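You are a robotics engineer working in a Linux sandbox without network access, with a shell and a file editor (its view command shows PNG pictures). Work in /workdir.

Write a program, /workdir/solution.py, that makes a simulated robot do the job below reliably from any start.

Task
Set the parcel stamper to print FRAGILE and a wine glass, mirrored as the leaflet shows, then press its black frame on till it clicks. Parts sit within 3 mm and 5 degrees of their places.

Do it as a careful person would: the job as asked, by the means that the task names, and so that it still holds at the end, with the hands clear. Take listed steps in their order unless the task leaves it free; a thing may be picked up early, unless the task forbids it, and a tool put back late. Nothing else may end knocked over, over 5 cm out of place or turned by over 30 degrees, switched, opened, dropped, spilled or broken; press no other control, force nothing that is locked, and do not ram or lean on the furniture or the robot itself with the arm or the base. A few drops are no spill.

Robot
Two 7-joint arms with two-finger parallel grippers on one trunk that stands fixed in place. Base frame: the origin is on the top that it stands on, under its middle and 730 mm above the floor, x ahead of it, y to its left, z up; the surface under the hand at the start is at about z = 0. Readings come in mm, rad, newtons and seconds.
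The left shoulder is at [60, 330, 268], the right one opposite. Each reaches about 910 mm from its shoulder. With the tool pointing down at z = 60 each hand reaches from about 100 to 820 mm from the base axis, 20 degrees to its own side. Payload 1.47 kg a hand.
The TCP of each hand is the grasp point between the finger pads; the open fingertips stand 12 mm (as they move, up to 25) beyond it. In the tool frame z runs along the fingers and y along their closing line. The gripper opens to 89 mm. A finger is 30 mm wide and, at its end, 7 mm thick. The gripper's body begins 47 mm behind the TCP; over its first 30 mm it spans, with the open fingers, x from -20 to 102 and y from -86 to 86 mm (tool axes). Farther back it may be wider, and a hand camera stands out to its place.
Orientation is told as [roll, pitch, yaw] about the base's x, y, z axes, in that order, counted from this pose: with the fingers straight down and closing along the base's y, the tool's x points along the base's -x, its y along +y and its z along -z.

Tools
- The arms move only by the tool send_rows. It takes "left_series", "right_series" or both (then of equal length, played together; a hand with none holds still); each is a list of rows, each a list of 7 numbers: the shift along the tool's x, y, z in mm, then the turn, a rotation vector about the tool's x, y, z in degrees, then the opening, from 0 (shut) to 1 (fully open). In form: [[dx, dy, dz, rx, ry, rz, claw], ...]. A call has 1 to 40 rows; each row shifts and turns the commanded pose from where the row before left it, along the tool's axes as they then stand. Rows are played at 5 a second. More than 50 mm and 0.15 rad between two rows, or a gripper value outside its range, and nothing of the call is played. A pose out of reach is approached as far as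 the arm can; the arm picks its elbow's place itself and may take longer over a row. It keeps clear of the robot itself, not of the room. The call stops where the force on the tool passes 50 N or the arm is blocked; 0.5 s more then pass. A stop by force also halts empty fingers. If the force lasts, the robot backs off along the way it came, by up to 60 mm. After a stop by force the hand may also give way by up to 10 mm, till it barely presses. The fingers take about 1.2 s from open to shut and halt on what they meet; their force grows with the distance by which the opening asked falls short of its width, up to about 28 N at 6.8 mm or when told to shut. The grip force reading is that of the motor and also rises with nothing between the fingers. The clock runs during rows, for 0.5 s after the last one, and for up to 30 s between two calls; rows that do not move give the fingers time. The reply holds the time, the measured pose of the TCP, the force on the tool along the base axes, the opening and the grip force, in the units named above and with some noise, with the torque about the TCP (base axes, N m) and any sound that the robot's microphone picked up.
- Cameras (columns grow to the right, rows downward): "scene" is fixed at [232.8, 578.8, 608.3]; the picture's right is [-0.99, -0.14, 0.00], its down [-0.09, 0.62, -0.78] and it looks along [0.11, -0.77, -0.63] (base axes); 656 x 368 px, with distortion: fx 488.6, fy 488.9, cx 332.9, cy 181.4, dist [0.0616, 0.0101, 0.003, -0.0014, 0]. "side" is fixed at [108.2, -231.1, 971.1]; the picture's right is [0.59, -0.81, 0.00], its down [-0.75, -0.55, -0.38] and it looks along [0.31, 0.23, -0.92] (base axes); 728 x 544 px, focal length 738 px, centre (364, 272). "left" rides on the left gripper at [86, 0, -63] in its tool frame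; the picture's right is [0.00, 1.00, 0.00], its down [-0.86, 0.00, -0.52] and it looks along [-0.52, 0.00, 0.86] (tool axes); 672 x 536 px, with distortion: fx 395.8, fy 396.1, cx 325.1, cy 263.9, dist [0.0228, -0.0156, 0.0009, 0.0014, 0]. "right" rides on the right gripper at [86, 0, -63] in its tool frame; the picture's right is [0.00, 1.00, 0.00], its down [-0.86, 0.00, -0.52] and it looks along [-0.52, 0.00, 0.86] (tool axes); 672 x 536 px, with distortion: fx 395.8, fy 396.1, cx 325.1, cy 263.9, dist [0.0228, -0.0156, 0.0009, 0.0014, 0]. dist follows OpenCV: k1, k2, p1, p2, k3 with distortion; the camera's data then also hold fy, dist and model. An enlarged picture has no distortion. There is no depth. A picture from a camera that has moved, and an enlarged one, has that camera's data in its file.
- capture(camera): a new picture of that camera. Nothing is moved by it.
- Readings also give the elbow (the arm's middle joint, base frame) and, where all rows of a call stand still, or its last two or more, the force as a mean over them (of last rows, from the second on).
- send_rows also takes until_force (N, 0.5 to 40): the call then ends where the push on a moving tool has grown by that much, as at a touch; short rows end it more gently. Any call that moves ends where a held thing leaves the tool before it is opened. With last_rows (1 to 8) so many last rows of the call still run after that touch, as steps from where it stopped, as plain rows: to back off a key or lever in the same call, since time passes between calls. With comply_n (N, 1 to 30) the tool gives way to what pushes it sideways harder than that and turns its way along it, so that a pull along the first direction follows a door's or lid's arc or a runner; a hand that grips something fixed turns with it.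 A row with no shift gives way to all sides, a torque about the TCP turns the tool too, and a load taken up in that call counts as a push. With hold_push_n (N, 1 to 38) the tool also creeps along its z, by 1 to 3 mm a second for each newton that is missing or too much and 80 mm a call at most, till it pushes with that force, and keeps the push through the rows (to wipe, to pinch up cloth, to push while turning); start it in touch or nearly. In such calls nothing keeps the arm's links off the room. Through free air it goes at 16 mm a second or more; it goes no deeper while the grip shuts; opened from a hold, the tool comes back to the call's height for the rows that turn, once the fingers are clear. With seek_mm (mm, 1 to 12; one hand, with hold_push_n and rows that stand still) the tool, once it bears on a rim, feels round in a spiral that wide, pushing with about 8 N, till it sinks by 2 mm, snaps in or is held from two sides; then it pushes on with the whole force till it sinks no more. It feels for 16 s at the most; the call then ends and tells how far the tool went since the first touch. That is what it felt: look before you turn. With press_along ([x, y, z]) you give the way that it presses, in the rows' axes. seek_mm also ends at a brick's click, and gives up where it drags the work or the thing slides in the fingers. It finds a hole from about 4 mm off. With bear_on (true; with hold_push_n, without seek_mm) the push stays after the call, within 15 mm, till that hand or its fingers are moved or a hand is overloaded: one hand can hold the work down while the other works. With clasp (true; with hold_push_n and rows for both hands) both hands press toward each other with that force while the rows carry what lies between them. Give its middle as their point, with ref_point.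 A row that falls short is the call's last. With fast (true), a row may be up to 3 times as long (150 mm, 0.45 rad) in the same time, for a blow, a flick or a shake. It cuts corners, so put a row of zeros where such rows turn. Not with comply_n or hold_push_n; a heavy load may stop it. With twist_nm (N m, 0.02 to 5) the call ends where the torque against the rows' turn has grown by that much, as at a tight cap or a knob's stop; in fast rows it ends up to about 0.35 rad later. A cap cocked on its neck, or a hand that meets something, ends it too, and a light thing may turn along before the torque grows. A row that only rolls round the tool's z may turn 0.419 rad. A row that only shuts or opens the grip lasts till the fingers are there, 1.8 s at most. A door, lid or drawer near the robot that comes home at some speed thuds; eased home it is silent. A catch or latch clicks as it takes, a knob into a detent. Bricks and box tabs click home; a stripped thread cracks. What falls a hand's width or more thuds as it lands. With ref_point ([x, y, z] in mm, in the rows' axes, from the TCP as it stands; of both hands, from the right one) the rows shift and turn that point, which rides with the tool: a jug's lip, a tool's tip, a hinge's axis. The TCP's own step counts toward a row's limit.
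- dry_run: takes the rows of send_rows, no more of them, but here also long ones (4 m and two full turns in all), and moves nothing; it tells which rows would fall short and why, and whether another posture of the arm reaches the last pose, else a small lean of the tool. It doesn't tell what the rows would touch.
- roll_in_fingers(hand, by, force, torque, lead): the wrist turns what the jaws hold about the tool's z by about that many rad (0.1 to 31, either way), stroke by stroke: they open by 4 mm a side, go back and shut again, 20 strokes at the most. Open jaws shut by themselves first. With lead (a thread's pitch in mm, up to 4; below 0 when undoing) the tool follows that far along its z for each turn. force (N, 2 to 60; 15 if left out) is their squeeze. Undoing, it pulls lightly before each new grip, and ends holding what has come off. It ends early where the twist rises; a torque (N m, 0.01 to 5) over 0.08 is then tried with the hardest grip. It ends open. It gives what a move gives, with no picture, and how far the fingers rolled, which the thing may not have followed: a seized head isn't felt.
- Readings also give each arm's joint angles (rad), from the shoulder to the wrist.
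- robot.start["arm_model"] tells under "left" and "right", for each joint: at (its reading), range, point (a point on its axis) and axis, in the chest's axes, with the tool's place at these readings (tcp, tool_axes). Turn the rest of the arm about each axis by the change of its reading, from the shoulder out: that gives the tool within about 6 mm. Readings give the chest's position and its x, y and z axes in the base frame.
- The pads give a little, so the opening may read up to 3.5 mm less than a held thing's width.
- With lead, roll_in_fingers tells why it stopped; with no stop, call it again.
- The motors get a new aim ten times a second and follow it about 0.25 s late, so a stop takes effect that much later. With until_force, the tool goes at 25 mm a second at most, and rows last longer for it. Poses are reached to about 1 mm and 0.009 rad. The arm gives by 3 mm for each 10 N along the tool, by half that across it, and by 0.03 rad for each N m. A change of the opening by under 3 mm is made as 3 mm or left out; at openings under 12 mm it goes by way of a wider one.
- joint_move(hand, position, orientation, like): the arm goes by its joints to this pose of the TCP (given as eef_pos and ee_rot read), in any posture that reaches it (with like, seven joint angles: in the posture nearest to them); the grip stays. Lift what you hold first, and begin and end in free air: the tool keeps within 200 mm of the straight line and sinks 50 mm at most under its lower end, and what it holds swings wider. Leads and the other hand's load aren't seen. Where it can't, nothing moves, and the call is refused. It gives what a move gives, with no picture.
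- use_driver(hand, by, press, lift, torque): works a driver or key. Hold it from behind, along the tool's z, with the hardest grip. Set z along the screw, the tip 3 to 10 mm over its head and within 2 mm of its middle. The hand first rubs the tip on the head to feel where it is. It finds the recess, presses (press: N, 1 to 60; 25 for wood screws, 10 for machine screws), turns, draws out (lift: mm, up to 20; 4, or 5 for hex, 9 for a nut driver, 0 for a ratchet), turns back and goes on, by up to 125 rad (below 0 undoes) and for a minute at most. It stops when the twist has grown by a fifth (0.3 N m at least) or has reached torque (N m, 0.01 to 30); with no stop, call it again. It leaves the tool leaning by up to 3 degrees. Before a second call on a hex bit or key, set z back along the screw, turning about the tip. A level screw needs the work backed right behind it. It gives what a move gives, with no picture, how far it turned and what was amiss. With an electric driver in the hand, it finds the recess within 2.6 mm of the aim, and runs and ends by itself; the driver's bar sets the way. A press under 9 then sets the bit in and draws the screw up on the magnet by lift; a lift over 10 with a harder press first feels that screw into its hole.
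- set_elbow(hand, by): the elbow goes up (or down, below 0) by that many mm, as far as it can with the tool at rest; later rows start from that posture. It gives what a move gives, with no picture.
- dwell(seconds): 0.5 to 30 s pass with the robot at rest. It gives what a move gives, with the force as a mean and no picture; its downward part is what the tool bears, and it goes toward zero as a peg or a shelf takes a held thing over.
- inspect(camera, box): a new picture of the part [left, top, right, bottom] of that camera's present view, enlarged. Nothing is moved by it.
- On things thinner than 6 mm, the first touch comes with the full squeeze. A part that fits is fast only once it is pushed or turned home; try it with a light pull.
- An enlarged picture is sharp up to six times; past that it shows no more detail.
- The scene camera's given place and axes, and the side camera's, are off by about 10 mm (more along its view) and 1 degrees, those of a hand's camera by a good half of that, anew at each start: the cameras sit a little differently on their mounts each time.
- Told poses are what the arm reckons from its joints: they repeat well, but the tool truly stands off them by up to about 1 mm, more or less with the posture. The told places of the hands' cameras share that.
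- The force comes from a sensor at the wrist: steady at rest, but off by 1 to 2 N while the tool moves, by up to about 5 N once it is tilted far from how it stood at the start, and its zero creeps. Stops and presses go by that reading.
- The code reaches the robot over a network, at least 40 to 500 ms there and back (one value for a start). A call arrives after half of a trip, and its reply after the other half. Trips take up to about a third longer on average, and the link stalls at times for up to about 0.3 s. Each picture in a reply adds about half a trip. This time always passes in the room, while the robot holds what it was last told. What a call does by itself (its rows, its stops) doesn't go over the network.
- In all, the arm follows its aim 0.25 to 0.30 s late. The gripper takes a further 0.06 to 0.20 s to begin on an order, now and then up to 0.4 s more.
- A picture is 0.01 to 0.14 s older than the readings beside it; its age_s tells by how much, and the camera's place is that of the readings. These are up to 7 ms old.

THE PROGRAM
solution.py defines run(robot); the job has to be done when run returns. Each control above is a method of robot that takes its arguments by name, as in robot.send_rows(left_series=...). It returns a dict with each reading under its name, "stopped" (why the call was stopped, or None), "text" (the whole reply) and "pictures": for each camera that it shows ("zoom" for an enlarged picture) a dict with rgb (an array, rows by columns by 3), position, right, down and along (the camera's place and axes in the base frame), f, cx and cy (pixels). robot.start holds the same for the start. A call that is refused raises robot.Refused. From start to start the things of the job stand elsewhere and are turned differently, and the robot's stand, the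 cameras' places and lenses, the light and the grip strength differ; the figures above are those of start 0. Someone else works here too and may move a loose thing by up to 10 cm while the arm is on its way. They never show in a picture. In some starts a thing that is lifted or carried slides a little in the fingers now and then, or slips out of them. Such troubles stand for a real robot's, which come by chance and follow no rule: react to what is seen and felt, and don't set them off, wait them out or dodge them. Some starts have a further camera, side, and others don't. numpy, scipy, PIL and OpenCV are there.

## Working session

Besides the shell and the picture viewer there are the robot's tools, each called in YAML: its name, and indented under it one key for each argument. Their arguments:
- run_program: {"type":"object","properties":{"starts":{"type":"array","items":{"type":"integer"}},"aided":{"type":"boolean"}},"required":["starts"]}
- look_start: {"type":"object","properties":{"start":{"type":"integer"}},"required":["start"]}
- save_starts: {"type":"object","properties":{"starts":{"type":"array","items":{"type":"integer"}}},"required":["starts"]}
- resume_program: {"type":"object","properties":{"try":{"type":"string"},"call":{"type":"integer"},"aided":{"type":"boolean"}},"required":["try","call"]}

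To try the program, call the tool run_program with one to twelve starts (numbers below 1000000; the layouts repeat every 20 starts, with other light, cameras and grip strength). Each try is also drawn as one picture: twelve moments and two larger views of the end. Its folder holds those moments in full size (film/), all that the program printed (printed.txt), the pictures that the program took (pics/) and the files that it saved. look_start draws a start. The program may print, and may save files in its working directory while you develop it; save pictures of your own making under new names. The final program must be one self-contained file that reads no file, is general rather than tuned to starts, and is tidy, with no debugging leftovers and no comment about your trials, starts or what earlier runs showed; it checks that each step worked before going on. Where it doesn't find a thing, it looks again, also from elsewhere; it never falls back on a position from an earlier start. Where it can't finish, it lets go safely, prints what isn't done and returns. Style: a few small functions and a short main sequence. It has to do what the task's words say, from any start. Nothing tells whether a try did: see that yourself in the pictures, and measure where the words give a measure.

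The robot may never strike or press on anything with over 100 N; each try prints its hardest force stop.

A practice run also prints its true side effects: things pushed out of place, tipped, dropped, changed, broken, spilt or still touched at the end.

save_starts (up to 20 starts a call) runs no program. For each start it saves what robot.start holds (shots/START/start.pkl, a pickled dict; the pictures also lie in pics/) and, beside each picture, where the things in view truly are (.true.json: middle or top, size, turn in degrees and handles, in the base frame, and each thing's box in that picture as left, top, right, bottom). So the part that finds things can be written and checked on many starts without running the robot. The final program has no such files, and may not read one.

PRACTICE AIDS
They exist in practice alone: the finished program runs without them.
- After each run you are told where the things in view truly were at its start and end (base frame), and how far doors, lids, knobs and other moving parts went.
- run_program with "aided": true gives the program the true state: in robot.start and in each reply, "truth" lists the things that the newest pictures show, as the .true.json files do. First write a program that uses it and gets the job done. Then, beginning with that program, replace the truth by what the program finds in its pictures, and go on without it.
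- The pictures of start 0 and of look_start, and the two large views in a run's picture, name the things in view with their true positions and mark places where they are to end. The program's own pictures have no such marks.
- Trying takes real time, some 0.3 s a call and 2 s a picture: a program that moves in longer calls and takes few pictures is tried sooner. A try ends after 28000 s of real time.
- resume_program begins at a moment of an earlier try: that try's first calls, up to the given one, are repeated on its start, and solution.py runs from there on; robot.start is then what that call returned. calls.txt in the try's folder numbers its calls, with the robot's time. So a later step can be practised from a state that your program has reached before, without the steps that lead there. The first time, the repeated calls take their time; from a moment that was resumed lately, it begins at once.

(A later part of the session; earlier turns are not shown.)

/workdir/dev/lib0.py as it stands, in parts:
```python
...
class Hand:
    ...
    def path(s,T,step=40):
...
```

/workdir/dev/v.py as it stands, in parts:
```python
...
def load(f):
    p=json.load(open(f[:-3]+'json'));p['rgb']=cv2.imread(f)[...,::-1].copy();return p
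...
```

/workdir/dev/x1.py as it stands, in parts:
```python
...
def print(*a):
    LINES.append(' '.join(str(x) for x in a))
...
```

```bash
cd /workdir; cat src/f_handling.py src/g_job.py dev/dbg.py dev/x1.py
```

```text
# ---------------------------------------------------------------- picking up and setting down

def grasp(cost, width, turn, pitch, along, height):
    """A way to hold a thing: (cost, width between the fingers, the tool's pose in the thing's frame)."""
    return cost, width, pose(rz=turn) @ pose(along, 0, height, rx=180) @ pose(ry=pitch) @ pose(z=-fingertip(width))


# Only the first two fit beside a block in the next pocket. The others serve to move, stand up or turn over a block.
GRASPS = {
    BLOCK: [grasp(0, 22, 0, 0, -5.5, 16), grasp(0, 22, 180, 0, 5.5, 16),
            *(grasp(2, 22, turn, 0, along, 16) for turn in (0, 180) for along in (-9, 0, 9)),
            *(grasp(2, 18, turn, 0, along, 15) for turn in (90, 270) for along in (-12, 0, 12)),
            *(grasp(4, 22, turn, -32, 7, 14.8) for turn in (0, 180)),
            *(grasp(4, 18, turn, -42, 4, 14) for turn in (90, 270)),
            *(grasp(6, 28, turn, 90 * side, 5 * side, 10) for turn in (0, 180) for side in (-1, 1)),
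            *(grasp(6, 18, turn, 101 * side, 4 * side, 13) for turn in (90, 270) for side in (-1, 1)),
            *(grasp(8, 28, turn, -122, 2, 12) for turn in (0, 180))],
    FRAME: [grasp(abs(along) / 25, 44, turn, 0, along, 3) for turn in (0, 180) for along in (0, -25, 25, -50, 50)],
}
ATTEMPTS = 10
RESTS = {BLOCK: [resting(BLOCK, pose(rx=rx, ry=ry)) for rx, ry in (
    (0, 0), (10, 0), (-10, 0), (0, 90), (0, -90), (101, 0), (-101, 0))], FRAME: [np.eye(4)]}


def room(tool, gap, bench, name):
    """How near the hand comes to the ground or to any thing but the named one on its way in along its z."""
    boxes = hand_boxes(gap)
    corners = carried(tool, box_corners(boxes).reshape(-1, 3))
    points = np.vstack([carried(inv(tool) @ where, shape.points) for shape, where in bench.others(name)])
    points[:, 1], boxes[:, 0, 2] = abs(points[:, 1]), -1000
    outside = np.maximum(boxes[:, None, 0] - points, points - boxes[:, None, 1]).max(2)
    return min(outside.min(), (corners[:, 2] - bench.ground(corners)).min())


def awkwardness(hand, tool, bench):
    """A cost for low parts of the hand far beyond the board's ends, and for a wrist near its stop."""
    corners = carried(inv(bench.holder) @ tool, box_corners(hand_boxes(30)).reshape(-1, 3))
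    outreach = abs(corners[corners[:, 2] < 110, 0]).max(initial=0)
    return max(outreach - 410, 0) / 35 + max(abs(hand.twists(tool)[0][0]) - 140, 0) / 50


def choose_grasp(hand, bench, name, shape, where, limit=np.inf):
    """The cheapest grasp that has room and is in reach, as (cost, width, opening, pose), or None."""
    options = []
    for (cost, width, offset), spare in itertools.product(GRASPS[shape], (9, 4.5)):
        tool = where @ offset
        if cost < limit and lean(tool) > 112 and (space := room(tool, width + spare, bench, name)) > 0.8:
            extra = awkwardness(hand, tool, bench) + max(3 - space, 0) / 3 + (spare < 9) / 2
            options.append((cost + extra, (cost, width, width + spare, offset)))
    options = [option for _, option in sorted(options, key=lambda option: option[0])]
    return next((option for option in options if hand.route(where @ option[3], bench)), None)


def sight(hand, bench, name):
    """Look at a thing from where the hand is. Returns its pose, or None if it or a block near it has moved."""
    shape, where = bench.things[name]
    picture = bench.mask(hand.look(carried(where, shape.corners.mean(0)), 70 if shape is BLOCK else 150), name)
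    quality, seen = best_fit(shape, [[where]], picture, 8, LOOSE_BLOCK / 2)
    seen = settled(shape, seen, picture, bench)
    picture.hide(carried(seen, shape.corners))
    intruders = [spot for spot in strays(picture) if norm(spot - seen[:3, 3]) < 55]
    return None if quality < 0.5 or intruders or differs(where, seen, 8, 12) else seen


def pick(hand, bench, name):
    """One attempt to take a thing. Returns the cost of the grasp that was tried."""
    shape, where = bench.things[name]
    choice = choose_grasp(hand, bench, name, shape, where)
    if not choice:
        raise Unfinished(f"there is no room to grasp {name}")
    cost, width, opening, offset = choice
    hand.grip(opening)
    seen = sight(hand, bench, name) if hand.travel(where @ offset @ pose(z=-50), bench) else None
    del bench.things[name]
    if seen is not None and hand.move(seen @ offset @ pose(z=-40)):
        if hand.move(seen @ offset, stride=3, until_force=6):
            hand.grip(0)
        if hand.opening == 0 and -4 < hand.gap - width < 2:
            hand.load = shape, inv(offset)
            hand.move(pose(z=30) @ hand.aim)
        else:
            let_go(hand, opening)
    return cost


def let_go(hand, opening):
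    hand.load = None
    hand.grip(opening)
    hand.move(hand.aim @ pose(z=-40))


def measure_load(hand, bench, name):
    """Carry the load to the bare board beside its seat and see how it sits in the fingers."""
    shape, held = hand.load
    station = bench.holder @ pose(SEATS[name][0, 3], -75, rz=180 * (held[0, 0] < 0)) @ pose(rx=180)
    if not hand.travel(station, bench) or not hand.holds():
        return False
    picture = hand.look(carried(hand.tool @ held, shape.corners.mean(0)), 30 if shape is BLOCK else 150, depth=1)
    slides = itertools.product(range(-6, 7, 3), range(-3, 10, 3), (-20, -10, -4, 0, 4, 10, 20))
    guesses = [hand.tool @ pose(x, 0, z + 20, ry=turn) @ pose(z=-20) @ held for x, z, turn in slides]
    closing = abs(held[1, :3])
    quality, seen = best_fit(shape, [[hand.tool @ held], guesses], picture, 0, np.r_[4 - 3 * closing, 0.3 + 6 * closing])
    if quality > 0.45:
        hand.load = shape, inv(hand.tool) @ seen
    return quality > 0.45


def free_spots(bench):
    """Places on the board, those with the most room around them first."""
    spots = carried(bench.holder, [(x, y, 0) for x in range(-270, 271, 30) for y in range(-105, 91, 15)])
    points = np.vstack([carried(where, shape.points[::4]) for shape, where in bench.others()])
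    space = norm(spots[:, None, :2] - points[:, :2], axis=2).min(1)
    return spots[np.argsort(norm(spots - bench.holder[:3, 3], axis=1) / 10 - np.minimum(space, 70))][:25]


def set_down(hand, bench, name, cost):
    """Put the load on the board, as nearly upright as can be, where it can be taken in a better way."""
    shape, held = hand.load
    opening = hand.gap + 9
    for rest, spot, yaw in itertools.product(RESTS[shape], free_spots(bench), range(-90, 270, 45)):
        where = pose(*spot, rz=yaw) @ rest
        tool = where @ inv(held)
        if (lean(tool) > 112 and room(tool, opening, bench, name) > 2 and awkwardness(hand, tool, bench) < 0.5
                and choose_grasp(hand, bench, name, shape, where, max(cost, 1)) and hand.route(tool, bench)):
            if hand.travel(tool, bench) and hand.move(pose(z=8) @ tool):
                hand.move(pose(z=-3) @ tool, stride=1, until_force=4)
                let_go(hand, opening)
            return
    raise Unfinished(f"there is no room to set {name} down")


# ---------------------------------------------------------------- the job

def fits(hand, bench, name):
    """Whether the load can go to its seat as it is held. What looks the same either way round may be turned."""
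    shape, held = hand.load
    for held in [held, held @ pose(rz=180)] if name in ("I", "frame") else [held]:
        tool = bench.holder @ SEATS[name] @ inv(held)
        if lean(tool) > 150 and room(tool, hand.gap + 8, bench, name) > 0.3 and hand.twists(tool)[0][0] < 170:
            hand.load = shape, held
            return True
    return False


def lower(hand, bench, name):
    """One attempt to lower the load onto its seat. It is let go only when it is well in."""
    shape, held = hand.load
    if not hand.travel(bench.holder @ SEATS[name] @ inv(held), bench):
        return
    picture = hand.look((bench.holder @ SEATS[name])[:3, 3], 60 if shape is BLOCK else 150)
    picture.cover(shape, hand.tool @ held)
    share, holder = refine(FILLED[bench.count], bench.holder, picture, np.array([1.5, 1.5, 0.7, 0.1, 0.1, 0.3]))
    target = (holder if share > 0.3 else bench.holder) @ SEATS[name] @ inv(held)
    DBG_lower(hand, bench, name, picture, share, holder, target)
    if hand.move(pose(z=16 if shape is BLOCK else 22) @ target):
        hand.move(pose(z=-2) @ target, stride=1, until_force=10 if shape is BLOCK else 5)
        print("   first", (hand.tool - target)[:3, 3], (hand.stopped or "")[:70])
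        if hand.holds() and hand.tool[2, 3] - target[2, 3] > 5:
            hand.play([np.eye(4)] * 2, hold_push_n=10, seek_mm=3)
            print("   seek", (hand.tool - target)[:3, 3], (hand.stopped or "")[:100])
    if hand.tool[2, 3] - target[2, 3] < 5:
        let_go(hand, hand.gap + 8)
    else:
        hand.move(pose(z=30) @ hand.aim)


def is_seated(hand, bench, name):
    """Look down on the holder from home. Tells whether the thing is on its seat, the right way round."""
    seat = bench.holder @ SEATS[name]
    if name == "frame":
        quality, seen = best_fit(FRAME, [[seat]], hand.look(seat[:3, 3], 115), 6, np.array([2, 2, 2, 2, 1, 1]))
        return quality > 0.5 and not differs(seat, seen, 4, 3)
    picture = hand.look(carried(seat, (0, 0, 28)), 32)
    quality, seen = best_fit(PAD, [[seat]], picture, 5, np.array([2, 2, 1, 1, 1, 2]))
    sign, read = read_sign(seen, picture)
    return quality > 0.4 and sign == name and not differs(seat, seen if name == "I" else read, 3.5, 6)


def put(hand, bench, name):
    """Bring a block or the frame to its seat, by way of the board if it can't be taken the right way at once."""
    cost = 0
    for _ in range(ATTEMPTS):
        if not hand.holds():
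            near = hand.tool[:3, 3]
            hand.home(bench)
            if name not in bench.things:
                if is_seated(hand, bench, name):
                    return
                find(hand, bench, name, near)
                hand.home(bench)
            cost = pick(hand, bench, name)
        if hand.holds() and measure_load(hand, bench, name):
            if fits(hand, bench, name):
                lower(hand, bench, name)
            else:
                set_down(hand, bench, name, cost)
    raise Unfinished(f"{name} couldn't be put in place")


def press_frame(hand, bench):
    """Press on both rails with the fingertips, harder and harder, till the frame has clicked."""
    hand.grip(30)
    touch = bench.holder @ SEATS["frame"] @ pose(z=11, rz=180) @ pose(rx=180) @ pose(z=-fingertip(30))
    for along in (0, 50, -50):
        if hand.travel(touch @ pose(along), bench) and hand.move(touch @ pose(along, 0, -6)):
            for _ in range(20):
                clicked = hand.sounds.rfind("snap") > hand.sounds.rfind("pop")
                if hand.push > (20 if clicked else 42) or not hand.play([pose(z=0.7)] * 2):
                    break
            print("   pressed", hand.push, (hand.tool - touch)[:3, 3], hand.sounds)
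            hand.move(pose(z=50) @ hand.aim)
        if hand.sounds.rfind("snap") > hand.sounds.rfind("pop"):
            return
    raise Unfinished("the frame didn't click")


def job(robot, hand, bench):
    Hand(robot, "left").travel(pose(280, 520, 330) @ DOWN, bench)
    calibrate(hand, bench)
    for along in (0, 265, -265):
        survey(hand, bench, along)
    for name in TEXT:
        put(hand, bench, name)
        bench.count += 1
    put(hand, bench, "frame")
    press_frame(hand, bench)
    hand.home(bench)
    if not all(is_seated(hand, bench, name) for name in SEATS):
        raise Unfinished("something has left its seat")
# ---- development hooks
import pickle, time, traceback
np.set_printoptions(precision=2, suppress=True, linewidth=170)
DBG = dict(ims=[], n=0, pics=0, log=[])
def overlay(pic, items, txt='', gain=1.3):
    im = cv2.convertScaleAbs(pic.rgb[..., ::-1], alpha=gain)
    im[pic.hidden > 0] = im[pic.hidden > 0] * 0.7 + np.array([50, 0, 30])
    for sh, T in items:
        ch, found, n, st = find_edges(sh, T, pic, .4)
        for p, f, s in zip(pic.pixels(carried(T, sh.points[ch])), found, st):
            cv2.circle(im, tuple(int(v) for v in p * 16), 26, (0, 255, 255) if s > .3 else (255, 0, 0), -1, cv2.LINE_AA, 4)
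    cv2.putText(im, txt, (5, 28), 0, .9, (255, 255, 255), 2)
    return im
def shot_dbg(pic, items, txt):
    cv2.imwrite('ov%03d.jpg' % DBG['n'], overlay(pic, items, '%d/p%d %s' % (DBG['n'], DBG['pics'], txt)), [1, 80]); DBG['n'] += 1
_best_fit = best_fit
def best_fit(shape, families, picture, *a, **k):
    q, W = _best_fit(shape, families, picture, *a, **k)
    shot_dbg(picture, [(shape, W)], 'q%.2f' % q); DBG['q'] = q
    return q, W
class Spy:
    def __init__(s, robot): s.r = robot; s.start = robot.start; s.Refused = robot.Refused; s.calls = 0
    def __getattr__(s, name):
        def f(**k):
            r = getattr(s.r, name)(**k); s.calls += 1
            if name == 'inspect': DBG['pics'] += 1
            DBG['log'].append((name, k, {a: ({c: {x: y for x, y in p.items() if x != 'rgb'} for c, p in b.items()} if a == 'pictures' else b) for a, b in r.items()}))
            DBG['last'] = r
            return r
        return f
def dump():
    pickle.dump(DBG['log'], open('calls.pkl', 'wb'))

def DBG_lower(hand, bench, name, picture, share, holder, target):
    print('   holder', round(share, 2), numbers(inv(bench.holder) @ holder)[[0, 1, 2, 5]]); shot_dbg(picture, [(FILLED[bench.count], holder)], name)
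def wrap(fn, say):
    old = globals()[fn]
    def new(hand, bench, *a):
        pre = hand.load; r = old(hand, bench, *a); say(hand, bench, r, pre, *a); return r
    globals()[fn] = new
def _h(load): H = load[1]; return np.r_[H[:3, 3], np.degrees(np.arctan2(H[0, 2], -H[2, 2]))]
wrap('measure_load', lambda h, b, r, pre, n: print('   load', r, 'q%.2f' % DBG['q'], _h(h.load) if h.load else None, 'was', _h(pre), 'gap', h.gap, 'ov', DBG['n'] - 1))
wrap('pick', lambda h, b, r, pre, n: print('pick', n, r, 'OK' if h.load else 'FAILED', 'gap', h.gap, 'at', h.tool[:3, 3].round(), 'wrist', round(h.wrist), 'call', h.robot.calls, 'ov', DBG['n'] - 1))
wrap('set_down', lambda h, b, r, pre, n, c: print('set_down', n, h.tool[:3, 3].round(), 'lean', round(lean(h.tool)), 'call', h.robot.calls))
wrap('is_seated', lambda h, b, r, pre, n: r or print('   NOT seated', n, 'q%.2f' % DBG['q'], 'ov', DBG['n'] - 1))
wrap('identify', lambda h, b, r, pre, s: print('   seen', r, 'q%.2f' % DBG['q'], *((carried(b.things[r][1], (0, 0, 15)).round(), round(heading(b.things[r][1][:, 0])), 'lean', round(lean(b.things[r][1]))) if r is not None else (s.round(),)), 'ov', DBG['n'] - 1))
wrap('read_aslant', lambda h, b, r, pre, n: print('   aslant', n, list(b.things)[-1]))
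wrap('calibrate', lambda h, b, r, pre: print('cast', h.cast, 'mount', numbers(h.mount_error), 'holder', numbers(b.holder)))
_note = Hand.note
def note(self, reply):
    _note(self, reply)
    s = reply['stopped'] or ''
    if reply.get('heard') or (s and 'as much as was asked' not in s and 'it sank' not in s):
        print('   !! call', getattr(self.robot, 'calls', 0), 't', reply['t'], self.tool[:3, 3].round(), 'gap', self.gap, reply.get('heard', ''), s[:160])
Hand.note = note
def resumed(robot, run):
    r = robot.r
    robot.start = dict(r.start, pictures={'right': r.capture(camera='right')['pictures']['right']})
    hand, bench = Hand(robot, 'right'), Bench()
    hand.opening = hand.gap
    hand.cast, hand.mount_error, bench.holder = pickle.load(open('/workdir/runs/%s/state.pkl' % run, 'rb'))[:3]
    return hand, bench
import builtins
LINES = []
def print(*a):
    LINES.append(' '.join(str(x) for x in a))
def run(robot):
    robot = Spy(robot); t0 = time.process_time()
    hand, bench = Hand(robot, 'right'), Bench()
    try:
        job(robot, hand, bench); end = 'DONE'
    except Exception:
        end = traceback.format_exc()[-700:]
    pickle.dump((hand.cast, hand.mount_error, bench.holder), open('state.pkl', 'wb'))
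    dump(); open('log.txt', 'w').write('\n'.join(LINES + [end]) + '\n')
    builtins.print(end, 'cpu', round(time.process_time() - t0), 'pics', DBG['pics'])
```

```bash
cd /workdir; cat runs/010_start5/log.txt; echo ------; cat runs/010_start12/log.txt
```

```text
cast [ 0.03 -0.04] mount [ -2.02 -16.5    2.47  -1.23   0.12   0.23] holder [ 361.14 -183.2     6.      0.      0.    -89.52]
   seen T q0.85 [ 276. -330.   21.] -86 lean 0 ov 6
   seen glass q0.85 [ 375. -306.   21.] 148 lean 0 ov 7
   seen I q0.91 [ 296. -166.   21.] -54 lean 0 ov 8
   seen None q0.52 [344. -72.  20.] ov 9
   seen 0 q0.91 [ 406. -554.    9.] 164 lean 90 ov 10
   seen G q0.88 [ 450. -346.   21.] -90 lean 0 ov 11
   seen P q0.88 [ 432. -404.   21.] 94 lean 0 ov 12
   seen L q0.90 [ 303. -432.   21.] -52 lean 0 ov 13
   aslant 0 R
   seen F q0.91 [491.   7.  21.] 114 lean 0 ov 16
   seen E q0.90 [420.   5.  21.] -56 lean 0 ov 17
   seen A q0.90 [432. 102.  21.] -32 lean 0 ov 18
   seen O q0.83 [301.  53.  21.] -93 lean 0 ov 19
pick F 0 FAILED gap 30.8 at [493.   2.  98.] wrist -83 call 51 ov 20
   NOT seated F q-0.12 ov 21
   seen F q0.89 [489.   9.  21.] 114 lean 0 ov 22
pick F 0 OK gap 22.0 at [486.   6.  76.] wrist -83 call 69 ov 23
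   load True q0.74 [ 8.27  0.24 38.78  1.49] was [ 5.5 -0.  41.   0. ] gap 22.0 ov 24
   holder 0.48 [ 0.19 -1.19  1.5   0.04]
   first [ 0.89 -0.01 12.81] stopped in row 9 (right hand): the force on the tool changed by as muc
   seek [ 2.29  2.69 12.81] 
   load True q0.69 [ 8.24  0.34 38.33  1.48] was [ 8.27  0.24 38.78  1.49] gap 22.0 ov 26
   holder 0.47 [-0.29 -0.99  1.64  0.07]
   first [ 0.62  0.14 15.51] stopped in row 6 (right hand): the force on the tool changed by as muc
   seek [ 4.32  0.24 15.31] 
   load True q0.66 [ 8.52  0.39 40.59  2.16] was [ 8.24  0.34 38.33  1.48] gap 22.0 ov 28
   holder 0.45 [-0.68 -0.44  1.64 -0.02]
   first [ 1.09  0.83 13.08] stopped in row 8 (right hand): the force on the tool changed by as muc
   seek [ 2.19  3.53 13.18] 
   load True q0.69 [ 7.72  0.02 40.4   2.63] was [ 8.52  0.39 40.59  2.16] gap 22.0 ov 30
   holder 0.46 [-0.95 -0.4   1.86  0.05]
   first [ 0.7   0.35 13.19] stopped in row 9 (right hand): the force on the tool changed by as muc
   seek [ 2.4   2.95 12.89] 
   load True q0.65 [ 8.95  0.36 39.59  3.66] was [ 7.72  0.02 40.4   2.63] gap 22.0 ov 32
   holder 0.39 [ 0.07 -0.05  1.96 -0.01]
   first [-0.04 -0.03 14.05] stopped in row 7 (right hand): the force on the tool changed by as muc
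   seek [ 1.86  2.97 13.85] 
   load True q0.69 [ 8.43 -0.21 39.31  4.49] was [ 8.95  0.36 39.59  3.66] gap 22.0 ov 34
   holder 0.42 [-0.82  0.02  2.07 -0.01]
   first [ 0.58  0.05 14.35] stopped in row 7 (right hand): the force on the tool changed by as muc
   seek [-1.92  0.55 13.95] 
   load True q0.71 [ 7.95 -0.16 39.21  4.66] was [ 8.43 -0.21 39.31  4.49] gap 22.0 ov 36
set_down F [ 256. -230.   88.] lean 175 call 147
   NOT seated F q-0.13 ov 37
   seen F q0.89 [ 254. -226.   21.] -90 lean 0 ov 38
pick F 0 FAILED gap 30.8 at [ 254. -221.   97.] wrist 94 call 161 ov 39
   NOT seated F q-0.12 ov 40
   seen F q0.87 [ 255. -226.   21.] -90 lean 0 ov 41
   seen None q0.40 [360. -76.  20.] ov 42
pick F 0 FAILED gap 30.8 at [ 255. -220.   97.] wrist 94 call 176 ov 43
Traceback (most recent call last):
  File "solution.py", line 942, in run
    job(robot, hand, bench); end = 'DONE'
    ~~~^^^^^^^^^^^^^^^^^^^^
  File "solution.py", line 861, in job
    put(hand, bench, name)
    ~~~^^^^^^^^^^^^^^^^^^^
  File "solution.py", line 835, in put
    raise Unfinished(f"{name} couldn't be put in place")
<run_path>.Unfinished: F couldn't be put in place

------
cast [ 0.01 -0.  ] mount [ 0.18  5.27  3.63  0.15  0.07 -0.34] holder [ 311.38 -229.55    6.      0.      0.    -89.89]
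   seen F q0.91 [327. -91.  21.] -124 lean 0 ov 6
   seen G q0.88 [ 464. -248.   21.] 0 lean 0 ov 7
   seen glass q0.89 [ 349. -374.   21.] 111 lean 0 ov 8
   seen 0 q0.95 [ 314. -600.    9.] 67 lean 92 ov 9
   seen T q0.90 [ 227. -380.   21.] -87 lean 0 ov 10
   seen P q0.88 [ 382. -459.   21.] 94 lean 0 ov 11
   seen R q0.87 [ 346. -532.   21.] 153 lean 0 ov 12
   aslant 0 L
   seen A q0.87 [183.  16.  21.] 115 lean 0 ov 14
   seen E q0.88 [375. -52.  21.] 92 lean 0 ov 15
   seen O q0.81 [252.  -0.  21.] -94 lean 0 ov 16
   seen I q0.89 [260.  58.  21.] 64 lean 0 ov 17
   seen None q0.42 [232. 180.  20.] ov 18
pick F 0 OK gap 22.0 at [331. -86.  76.] wrist -15 call 52 ov 19
   load True q0.73 [-5.02  0.01 41.49  0.36] was [-5.5 -0.  41.   0. ] gap 22.0 ov 20
   holder 0.87 [ 0.19  0.34  0.08 -0.02]
   first [0.55 0.07 2.39] stopped in row 19 (right hand): the force on the tool changed by as mu
pick R 0 OK gap 22.0 at [ 350. -533.   77.] wrist -6 call 77 ov 23
   load True q0.65 [-4.09  0.01 40.14  0.24] was [-5.5 -0.  41.   0. ] gap 22.0 ov 24
   holder 0.95 [-0.    0.26 -0.02  0.09]
   first [ 1.01 -0.17  0.38] 
pick A 0 OK gap 22.0 at [185.  11.  77.] wrist -48 call 102 ov 27
   load True q0.74 [ 4.52  0.24 38.64  0.47] was [ 5.5 -0.  41.   0. ] gap 22.0 ov 28
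   holder 0.72 [-0.43  0.26 -0.05  0.37]
   first [ 0.41 -0.25  1.13] stopped in row 19 (right hand): the force on the tool changed by as mu
pick G 0 OK gap 22.0 at [ 459. -248.   77.] wrist -171 call 127 ov 31
   load True q0.70 [-5.1   0.12 39.55 -0.  ] was [-5.5 -0.  41.   0. ] gap 22.0 ov 32
   holder 1.0 [-0.1   0.94  0.24  0.18]
   first [-0.25 -0.15  0.71] stopped in row 19 (right hand): the force on the tool changed by as mu
pick I 0 OK gap 22.0 at [257.  53.  77.] wrist 2 call 152 ov 35
   !! call 155 t 188.1 [ 237. -198.  106.] gap 0.0  stopped in row 19 (right hand): the held thing left the tool; the commanded pose is now the measured one
   load False q0.87 [ 5.5 -0.  41.   0. ] was [ 5.5 -0.  41.   0. ] gap 0.0 ov 35
   NOT seated I q-0.14 ov 36
   seen 0 q0.85 [ 253. -193.   15.] -119 lean 90 ov 37
   aslant 0 I
pick I 6 OK gap 28.1 at [ 250. -188.   66.] wrist -79 call 176 ov 39
   load True q0.74 [ 10.01  -0.22  20.81 -88.63] was [ 10.  -0.  20. -90.] gap 28.1 ov 40
set_down I [ 209. -233.   76.] lean 179 call 197
   NOT seated I q-0.14 ov 41
   seen 0 q0.92 [ 207. -230.   15.] -61 lean 91 ov 42
   aslant 0 I
pick I 4 FAILED gap 31.0 at [ 312. -288.  213.] wrist -84 call 218 ov 43
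   NOT seated I q-0.14 ov 44
   seen 0 q0.87 [ 207. -231.   15.] -17 lean 91 ov 45
   seen None q0.06 [ 197. -217.   20.] ov 46
   aslant 0 I
pick I 4 FAILED gap 31.0 at [ 311. -288.  213.] wrist -85 call 240 ov 47
   NOT seated I q-0.13 ov 48
   seen 0 q0.87 [ 207. -230.   15.] -19 lean 91 ov 49
   seen None q0.07 [ 195. -220.   20.] ov 50
   aslant 0 I
pick I 4 FAILED gap 31.0 at [ 311. -287.  213.] wrist -85 call 262 ov 51
   NOT seated I q-0.14 ov 52
   seen 0 q0.88 [ 207. -230.   15.] -19 lean 91 ov 53
   seen None q0.06 [ 195. -220.   20.] ov 54
   aslant 0 I
pick I 4 FAILED gap 31.0 at [ 311. -287.  213.] wrist -85 call 284 ov 55
   NOT seated I q-0.14 ov 56
   seen 0 q0.87 [ 207. -230.   15.] -16 lean 91 ov 57
   seen None q0.07 [ 194. -220.   20.] ov 58
   aslant 0 I
pick I 4 FAILED gap 31.0 at [ 311. -287.  213.] wrist -85 call 306 ov 59
   NOT seated I q-0.13 ov 60
   seen 0 q0.88 [ 207. -230.   15.] -18 lean 91 ov 61
   aslant 0 I
pick I 4 FAILED gap 31.0 at [ 311. -288.  213.] wrist -85 call 327 ov 62
   NOT seated I q-0.12 ov 63
   seen 0 q0.88 [ 207. -230.   15.] -17 lean 91 ov 64
   seen None q0.06 [ 197. -218.   20.] ov 65
   aslant 0 I
pick I 4 FAILED gap 31.0 at [ 311. -287.  213.] wrist -85 call 349 ov 66
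   NOT seated I q-0.14 ov 67
   seen 0 q0.87 [ 207. -231.   15.] -18 lean 91 ov 68
   aslant 0 I
pick I 4 FAILED gap 31.0 at [ 311. -288.  213.] wrist -85 call 370 ov 69
Traceback (most recent call last):
  File "solution.py", line 942, in run
    job(robot, hand, bench); end = 'DONE'
    ~~~^^^^^^^^^^^^^^^^^^^^
  File "solution.py", line 861, in job
    put(hand, bench, name)
    ~~~^^^^^^^^^^^^^^^^^^^
  File "solution.py", line 835, in put
    raise Unfinished(f"{name} couldn't be put in place")
<run_path>.Unfinished: I couldn't be put in place
```

```bash
cd /workdir; cat runs/010_start19/log.txt; echo; cat runs/010_start9/log.txt; cat dev/calls.py dev/v.py dev/mont.py
```

```text
cast [0.02 0.01] mount [-0.42  4.46 13.79  1.04 -0.5  -0.33] holder [ 361.79 -130.78    6.      0.      0.    -89.99]
   seen F q0.88 [504.  14.  21.] 0 lean 0 ov 6
   seen glass q0.85 [330.  17.  21.] -144 lean 0 ov 7
   seen T q0.89 [ 278. -278.   21.] -87 lean 0 ov 8
   seen E q0.90 [ 398. -260.   21.] 134 lean 0 ov 9
   seen A q0.87 [299. -72.  21.] -161 lean 0 ov 10
   seen P q0.88 [ 433. -359.   21.] 94 lean 0 ov 11
   seen G q0.88 [ 385. -317.   21.] 45 lean 0 ov 12
   seen R q0.88 [ 405. -464.   21.] 164 lean 0 ov 13
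   seen L q0.88 [ 302. -352.   21.] -87 lean 0 ov 14
   seen 0 q0.91 [363. 239.   9.] 172 lean 90 ov 15
   seen O q0.81 [302. 101.  21.] 86 lean 0 ov 16
   seen None q0.15 [363. 253.  20.] ov 17
   aslant 0 O
pick F 0 OK gap 22.0 at [497.  12.  76.] wrist -148 call 67 ov 18
   load True q0.67 [-6.65  0.42 40.76 -0.76] was [-5.5 -0.  41.   0. ] gap 22.0 ov 19
   holder 0.88 [ 0.99 -0.1  -0.44 -0.03]
   first [ 0.33 -0.02 10.89] stopped in row 10 (right hand): the force on the tool changed by as mu
   seek [-0.97 -0.02  0.39] stopped in row 2 (right hand): it sank and bears again, or is held from two sides; the commanded pos
pick R 0 OK gap 22.0 at [ 410. -466.   77.] wrist -4 call 93 ov 22
   load True q0.61 [-8.18  0.57 40.62 -0.62] was [-5.5 -0.  41.   0. ] gap 22.0 ov 23
   holder 0.91 [ 0.59 -0.45 -0.46 -0.27]
   first [ 0.21 -0.46  0.5 ] 
pick A 0 OK gap 22.0 at [303. -72.  77.] wrist 24 call 118 ov 26
   load True q0.66 [-7.47  0.51 41.01 -0.45] was [-5.5 -0.  41.   0. ] gap 22.0 ov 27
   holder 0.98 [ 0.25 -0.63 -0.53 -0.21]
   first [ 0.93 -0.57  0.53] 
pick G 0 OK gap 22.0 at [ 378. -324.   76.] wrist -40 call 143 ov 30
   load True q0.68 [ 5.14  0.03 40.28  0.34] was [ 5.5 -0.  41.   0. ] gap 22.0 ov 31
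   holder 0.64 [-1.41 -0.48 -0.28 -0.26]
   first [ 0.25 -0.14  0.42] 
   NOT seated I q-0.14 ov 34
pick I 8 FAILED gap 36.9 at [366. 196.  94.] wrist 107 call 195 ov 35
   NOT seated I q-0.14 ov 36
   seen 0 q0.91 [363. 239.   9.] -73 lean 91 ov 37
   aslant 0 0
pick I 8 OK gap 27.9 at [361. 223.  66.] wrist 122 call 256 ov 38
   load True q0.81 [  10.28   -0.07   24.52 -117.11] was [  11.24   -0.     20.34 -122.  ] gap 27.9 ov 39
set_down I [257. -94.  78.] lean 153 call 273
   NOT seated I q-0.14 ov 40
   seen 0 q0.91 [ 258. -125.   15.] 102 lean 91 ov 41
   aslant 0 I
pick I 4 FAILED gap 30.8 at [ 256. -182.   56.] wrist -137 call 295 ov 43
   NOT seated I q-0.14 ov 44
   seen 0 q0.87 [270. -40.  15.] -169 lean 90 ov 45
   seen None q0.06 [277. -57.  20.] ov 46
   aslant 0 I
pick I 4 FAILED gap 30.8 at [ 362. -188.  213.] wrist -78 call 316 ov 47
   NOT seated I q-0.14 ov 48
   seen 0 q0.83 [270. -40.  15.] -119 lean 90 ov 49
   aslant 0 I
pick I 4 FAILED gap 30.8 at [ 362. -188.  214.] wrist -77 call 336 ov 50
   NOT seated I q-0.14 ov 51
   seen 0 q0.84 [269. -40.  15.] -112 lean 90 ov 52
   aslant 0 I
pick I 4 FAILED gap 30.8 at [ 362. -187.  213.] wrist -77 call 356 ov 53
   NOT seated I q-0.13 ov 54
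   seen 0 q0.83 [270. -40.  15.] -127 lean 90 ov 55
   aslant 0 I
pick I 4 FAILED gap 30.8 at [ 362. -188.  213.] wrist -77 call 376 ov 56
   NOT seated I q-0.13 ov 57
   seen 0 q0.84 [270. -40.  15.] -108 lean 90 ov 58
   aslant 0 I
pick I 4 FAILED gap 30.8 at [ 362. -187.  213.] wrist -77 call 396 ov 59
   NOT seated I q-0.14 ov 60
   seen 0 q0.84 [270. -40.  15.] -111 lean 90 ov 61
   aslant 0 I
pick I 4 FAILED gap 30.8 at [ 362. -188.  214.] wrist -78 call 416 ov 62
   NOT seated I q-0.14 ov 63
   seen 0 q0.84 [269. -40.  15.] -115 lean 90 ov 64
   aslant 0 I
pick I 4 FAILED gap 30.8 at [ 362. -188.  213.] wrist -77 call 436 ov 65
Traceback (most recent call last):
  File "solution.py", line 942, in run
    job(robot, hand, bench); end = 'DONE'
    ~~~^^^^^^^^^^^^^^^^^^^^
  File "solution.py", line 861, in job
    put(hand, bench, name)
    ~~~^^^^^^^^^^^^^^^^^^^
  File "solution.py", line 835, in put
    raise Unfinished(f"{name} couldn't be put in place")
<run_path>.Unfinished: I couldn't be put in place


cast [-0.02  0.07] mount [-1.61 -1.72  0.21  0.06  0.14 -0.5 ] holder [ 361.21 -180.45    6.      0.      0.    -89.92]
   seen 0 q0.92 [ 198. -404.    9.] -25 lean 91 ov 6
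   seen glass q0.85 [ 495. -331.   21.] 169 lean 0 ov 7
   seen T q0.90 [ 277. -331.   21.] -87 lean 0 ov 8
   seen G q0.90 [ 501. -394.   21.] 156 lean 0 ov 9
   seen P q0.87 [ 432. -411.   21.] 94 lean 0 ov 10
   seen L q0.91 [ 372. -417.   21.] -52 lean 0 ov 11
   seen None q0.25 [ 186. -399.   20.] ov 12
   aslant 0 L
   seen A q0.89 [489.  81.  21.] 77 lean 0 ov 13
   seen E q0.90 [442.   2.  21.] 67 lean 0 ov 14
   seen F q0.90 [374. -21.  21.] -82 lean 0 ov 15
   seen O q0.82 [301.  49.  21.] -94 lean 0 ov 16
   seen I q0.91 [374.  40.  21.] 110 lean 0 ov 17
pick F 0 OK gap 22.0 at [372. -15.  76.] wrist 134 call 67 ov 18
   load True q0.81 [ 6.7   0.1  41.67  0.38] was [ 5.5 -0.  41.   0. ] gap 22.0 ov 19
   holder 0.59 [-0.18  0.05 -0.09 -0.05]
   first [ 0.64 -0.09  0.98] 
   NOT seated R q-0.13 ov 22
pick R 8 OK gap 27.9 at [ 220. -408.   62.] wrist -3 call 131 ov 23
   load True q0.81 [   8.19    0.06   23.41 -128.61] was [  11.24   -0.     20.34 -122.  ] gap 27.9 ov 24
set_down R [ 222. -146.   69.] lean 142 call 144
   NOT seated R q-0.13 ov 25
   seen 0 q0.87 [ 255. -180.   15.] -133 lean 90 ov 26
   aslant 0 R
pick R 6 OK gap 27.9 at [ 251. -176.   65.] wrist -90 call 165 ov 28
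   load True q0.76 [ 11.87   0.18  17.67 -90.91] was [ 10.  -0.  20. -90.] gap 27.9 ov 29
set_down R [ 256. -186.   75.] lean 179 call 177
   NOT seated R q-0.13 ov 30
   seen 0 q0.85 [ 257. -181.   16.] -149 lean 91 ov 31
   aslant 0 R
pick R 4 OK gap 22.0 at [ 256. -159.   66.] wrist 156 call 199 ov 33
   load True q0.65 [  4.11   0.21  42.13 -31.81] was [  1.91  -0.    41.26 -32.  ] gap 22.0 ov 34
set_down R [ 256. -220.   78.] lean 148 call 211
   NOT seated R q-0.13 ov 35
   seen R q0.88 [ 256. -181.   21.] -90 lean 0 ov 36
pick R 0 OK gap 22.0 at [ 255. -175.   78.] wrist 101 call 229 ov 37
   load True q0.78 [ 5.86  0.31 41.25  0.1 ] was [ 5.5 -0.  41.   0. ] gap 22.0 ov 38
   holder 0.7 [-0.49 -0.04 -0.07  0.09]
   first [-0.18  0.42  0.04] 
pick A 0 OK gap 22.0 at [488.  76.  77.] wrist -39 call 254 ov 41
   !! call 257 t 284.1 [450.  20. 106.] gap 0.0  stopped in row 5 (right hand): the held thing left the tool; the commanded pose is now the measured one
   load False q0.86 [ 5.5 -0.  41.   0. ] was [ 5.5 -0.  41.   0. ] gap 0.0 ov 41
   NOT seated A q-0.13 ov 42
   seen 0 q0.89 [483.  73.  15.] -92 lean 90 ov 43
   seen None q0.06 [493.  86.  20.] ov 44
   aslant 0 A
pick A 6 OK gap 27.9 at [479.  69.  65.] wrist -22 call 285 ov 46
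   !! call 288 t 319.4 [ 350. -121.   94.] gap 0.0  stopped in row 14 (right hand): the held thing left the tool; the commanded pose is now the measured one
   load False q0.82 [-10.  -0.  20.  90.] was [-10.  -0.  20.  90.] gap 0.0 ov 46
   NOT seated A q-0.13 ov 47
   seen A q0.89 [366. -36.  21.] 64 lean 0 ov 48
pick A 0 OK gap 22.0 at [362. -41.  76.] wrist -20 call 306 ov 49
   load True q0.77 [ 7.11  0.27 39.66  0.16] was [ 5.5 -0.  41.   0. ] gap 22.0 ov 50
   holder 0.7 [-0.74 -0.13 -0.06  0.09]
   first [ 1.04  0.14 11.3 ] stopped in row 10 (right hand): the force on the tool changed by as mu
   seek [-0.76 -0.66  0.6 ] stopped in row 2 (right hand): it sank and bears again, or is held from two sides; the commanded pos
pick G 0 OK gap 22.0 at [ 505. -397.   77.] wrist -172 call 332 ov 53
   load True q0.75 [ 4.98 -0.19 39.98 -0.18] was [ 5.5 -0.  41.   0. ] gap 22.0 ov 54
   holder 0.67 [-0.72 -0.53 -0.52 -0.19]
   first [0.33 0.3  1.12] 
pick I 0 FAILED gap 30.7 at [376.  35.  87.] wrist -62 call 358 ov 57
   NOT seated I q-0.14 ov 58
   seen I q0.91 [363. 127.  21.] -77 lean 0 ov 59
pick I 0 OK gap 22.0 at [362. 132.  76.] wrist 144 call 376 ov 60
   !! call 379 t 445.2 [ 287. -170.  106.] gap 0.0  stopped in row 8 (right hand): the held thing left the tool; the commanded pose is now the measured one
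   load False q0.88 [ 5.5 -0.  41.   0. ] was [ 5.5 -0.  41.   0. ] gap 0.0 ov 60
   NOT seated I q-0.13 ov 61
   seen I q0.87 [ 306. -104.   21.] -87 lean 0 ov 62
pick I 0 OK gap 22.0 at [305. -99.  76.] wrist 116 call 397 ov 63
   load True q0.82 [ 5.08  0.41 43.96  0.19] was [ 5.5 -0.  41.   0. ] gap 22.0 ov 64
   holder 0.78 [-0.59 -0.87  0.07 -0.23]
   first [-0.01  0.13  0.42] stopped in row 18 (right hand): the force on the tool changed by as mu
pick L 0 OK gap 22.0 at [ 368. -411.   77.] wrist 36 call 423 ov 67
   load True q0.78 [ 5.69  0.25 40.02  0.29] was [ 5.5 -0.  41.   0. ] gap 22.0 ov 68
   holder 0.79 [-0.26 -0.63  0.23 -0.12]
   first [0.48 0.59 0.46] stopped in row 19 (right hand): the force on the tool changed by as mu
pick E 0 OK gap 22.0 at [438.  -3.  77.] wrist -28 call 448 ov 71
   load True q0.79 [ 7.06  0.18 42.61  0.78] was [ 5.5 -0.  41.   0. ] gap 22.0 ov 72
   holder 0.62 [-0.5  -0.65  0.29 -0.34]
   first [0.37 0.4  0.01] 
pick glass 0 OK gap 22.0 at [ 500. -333.   77.] wrist -173 call 474 ov 75
   load True q0.78 [ 5.44  0.83 40.41  0.02] was [ 5.5 -0.  41.   0. ] gap 22.0 ov 76
   holder 0.66 [-1.17 -0.39  0.19 -0.08]
   first [-0.26  0.18  0.26] 
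pick frame 0.0 OK gap 44.0 at [ 460. -180.   61.] wrist -74 call 499 ov 79
   load True q0.81 [ 1.37  0.01 27.25  0.1 ] was [ 0.   -0.   26.53  0.  ] gap 44.0 ov 80
   holder 0.66 [-1.09 -0.86  0.52 -0.22]
   first [ 0.11  0.17 -0.56] stopped in row 25 (right hand): the force on the tool changed by as mu
   !! call 526 t 652.3 [ 363. -180.   67.] gap 30.7 snap 
   pressed 21.2 [ 2.59  0.75 -0.2 ] snap
   !! call 529 t 656.1 [ 361. -180.  109.] gap 29.4  stopped in row 2 (right hand): the held thing left the tool; the commanded pose is now the measured one
DONE
import pickle,sys,numpy as np
L=pickle.load(open(f'/workdir/runs/{sys.argv[1]}/calls.pkl','rb'))
a=int(sys.argv[2]) if len(sys.argv)>2 else 1; b=int(sys.argv[3]) if len(sys.argv)>3 else len(L)
for i,(n,k,r) in enumerate(L,1):
    if not a<=i<=b: continue
    rows=k.get('right_series') or k.get('left_series') or []
    o={x:y for x,y in k.items() if 'series' not in x}
    if n=='send_rows': print(i,r['t'],len(rows),'rows',o,r['right_eef_pos'],np.degrees(r['right_ee_rot']).round(1),'q',np.round(r['right_joint angles'],1),'F',r['right_contact_force'],'gap',r['right_finger_gap'],(r['stopped'] or '')[:150],r.get('heard',''))
    elif n=='dry_run': print(i,n,len(rows),r['text'][:200].replace('\n',' | '))
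    else: print(i,n,o)
import glob,pickle,json,sys,os
sys.path.insert(0,'/workdir/dev')
from mont import mont
for _f in sorted(glob.glob('/workdir/src/*.py')): exec(compile(open(_f).read(),_f,'exec'))
def load(f):
    p=json.load(open(f[:-3]+'json'));p['rgb']=cv2.imread(f)[...,::-1].copy();return p
def overlay(pic,items,txt='',gain=1.3):
    im=cv2.convertScaleAbs(pic.rgb[...,::-1],alpha=gain)
    for sh,T in items:
        ch,found,n,st=find_edges(sh,T,pic,.4)
        for p,f,s in zip(pic.pixels(carried(T,sh.points[ch])),found,st):
            cv2.circle(im,tuple(np.int32(p*16)),24,(0,255,255) if s>.3 else (255,0,0),-1,cv2.LINE_AA,4)
    cv2.putText(im,txt,(5,28),0,.9,(255,255,255),2)
    return im
np.set_printoptions(precision=2,suppress=True,linewidth=170)
import sys,cv2,numpy as np
def mont(files,out,cols=2,scale=1.0):
    ims=[cv2.imread(f) if isinstance(f,str) else f for f in files]
    ims=[cv2.resize(i,None,fx=scale,fy=scale,interpolation=cv2.INTER_AREA if scale<1 else cv2.INTER_CUBIC) for i in ims if i is not None]
    h=max(i.shape[0] for i in ims);w=max(i.shape[1] for i in ims)
    rows=(len(ims)+cols-1)//cols
    M=np.zeros((rows*h,cols*w,3),np.uint8)
    for k,i in enumerate(ims): M[k//cols*h:k//cols*h+i.shape[0],k%cols*w:k%cols*w+i.shape[1]]=i
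    cv2.imwrite(out,M)
if __name__=='__main__':
    mont(sys.argv[4:],sys.argv[1],int(sys.argv[2]),float(sys.argv[3]))
```

```bash
cd /workdir; python3 dev/mont.py dev/m1.png 3 0.7 runs/010_start5/ov00{1,2,3,4,5}.jpg runs/010_start5/ov025.jpg; ls runs/010_start5 | head -100 | tr '\n' ' '; python3 - <<'E'
import json
d=json.load(open('/workdir/shots/5/pics/000_side.true.json')) if __import__('os').path.exists('/workdir/shots/5/pics/000_side.true.json') else None
import glob;print(glob.glob('/workdir/shots/5/*/*'))
E
```

```text
calls.pkl calls.txt film film.png log.txt ov000.jpg ov001.jpg ov002.jpg ov003.jpg ov004.jpg ov005.jpg ov006.jpg ov007.jpg ov008.jpg ov009.jpg ov010.jpg ov011.jpg ov012.jpg ov013.jpg ov014.jpg ov015.jpg ov016.jpg ov017.jpg ov018.jpg ov019.jpg ov020.jpg ov021.jpg ov022.jpg ov023.jpg ov024.jpg ov025.jpg ov026.jpg ov027.jpg ov028.jpg ov029.jpg ov030.jpg ov031.jpg ov032.jpg ov033.jpg ov034.jpg ov035.jpg ov036.jpg ov037.jpg ov038.jpg ov039.jpg ov040.jpg ov041.jpg ov042.jpg ov043.jpg pics printed.txt solution.py state.pkl ['/workdir/shots/5/pics/000_scene.png', '/workdir/shots/5/pics/000_left.json', '/workdir/shots/5/pics/000_left.png', '/workdir/shots/5/pics/000_side.true.json', '/workdir/shots/5/pics/000_scene.json', '/workdir/shots/5/pics/000_scene.true.json', '/workdir/shots/5/pics/000_right.true.json', '/workdir/shots/5/pics/000_right.png', '/workdir/shots/5/pics/000_left.true.json', '/workdir/shots/5/pics/000_side.json', '/workdir/shots/5/pics/000_right.json', '/workdir/shots/5/pics/000_side.png']
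```

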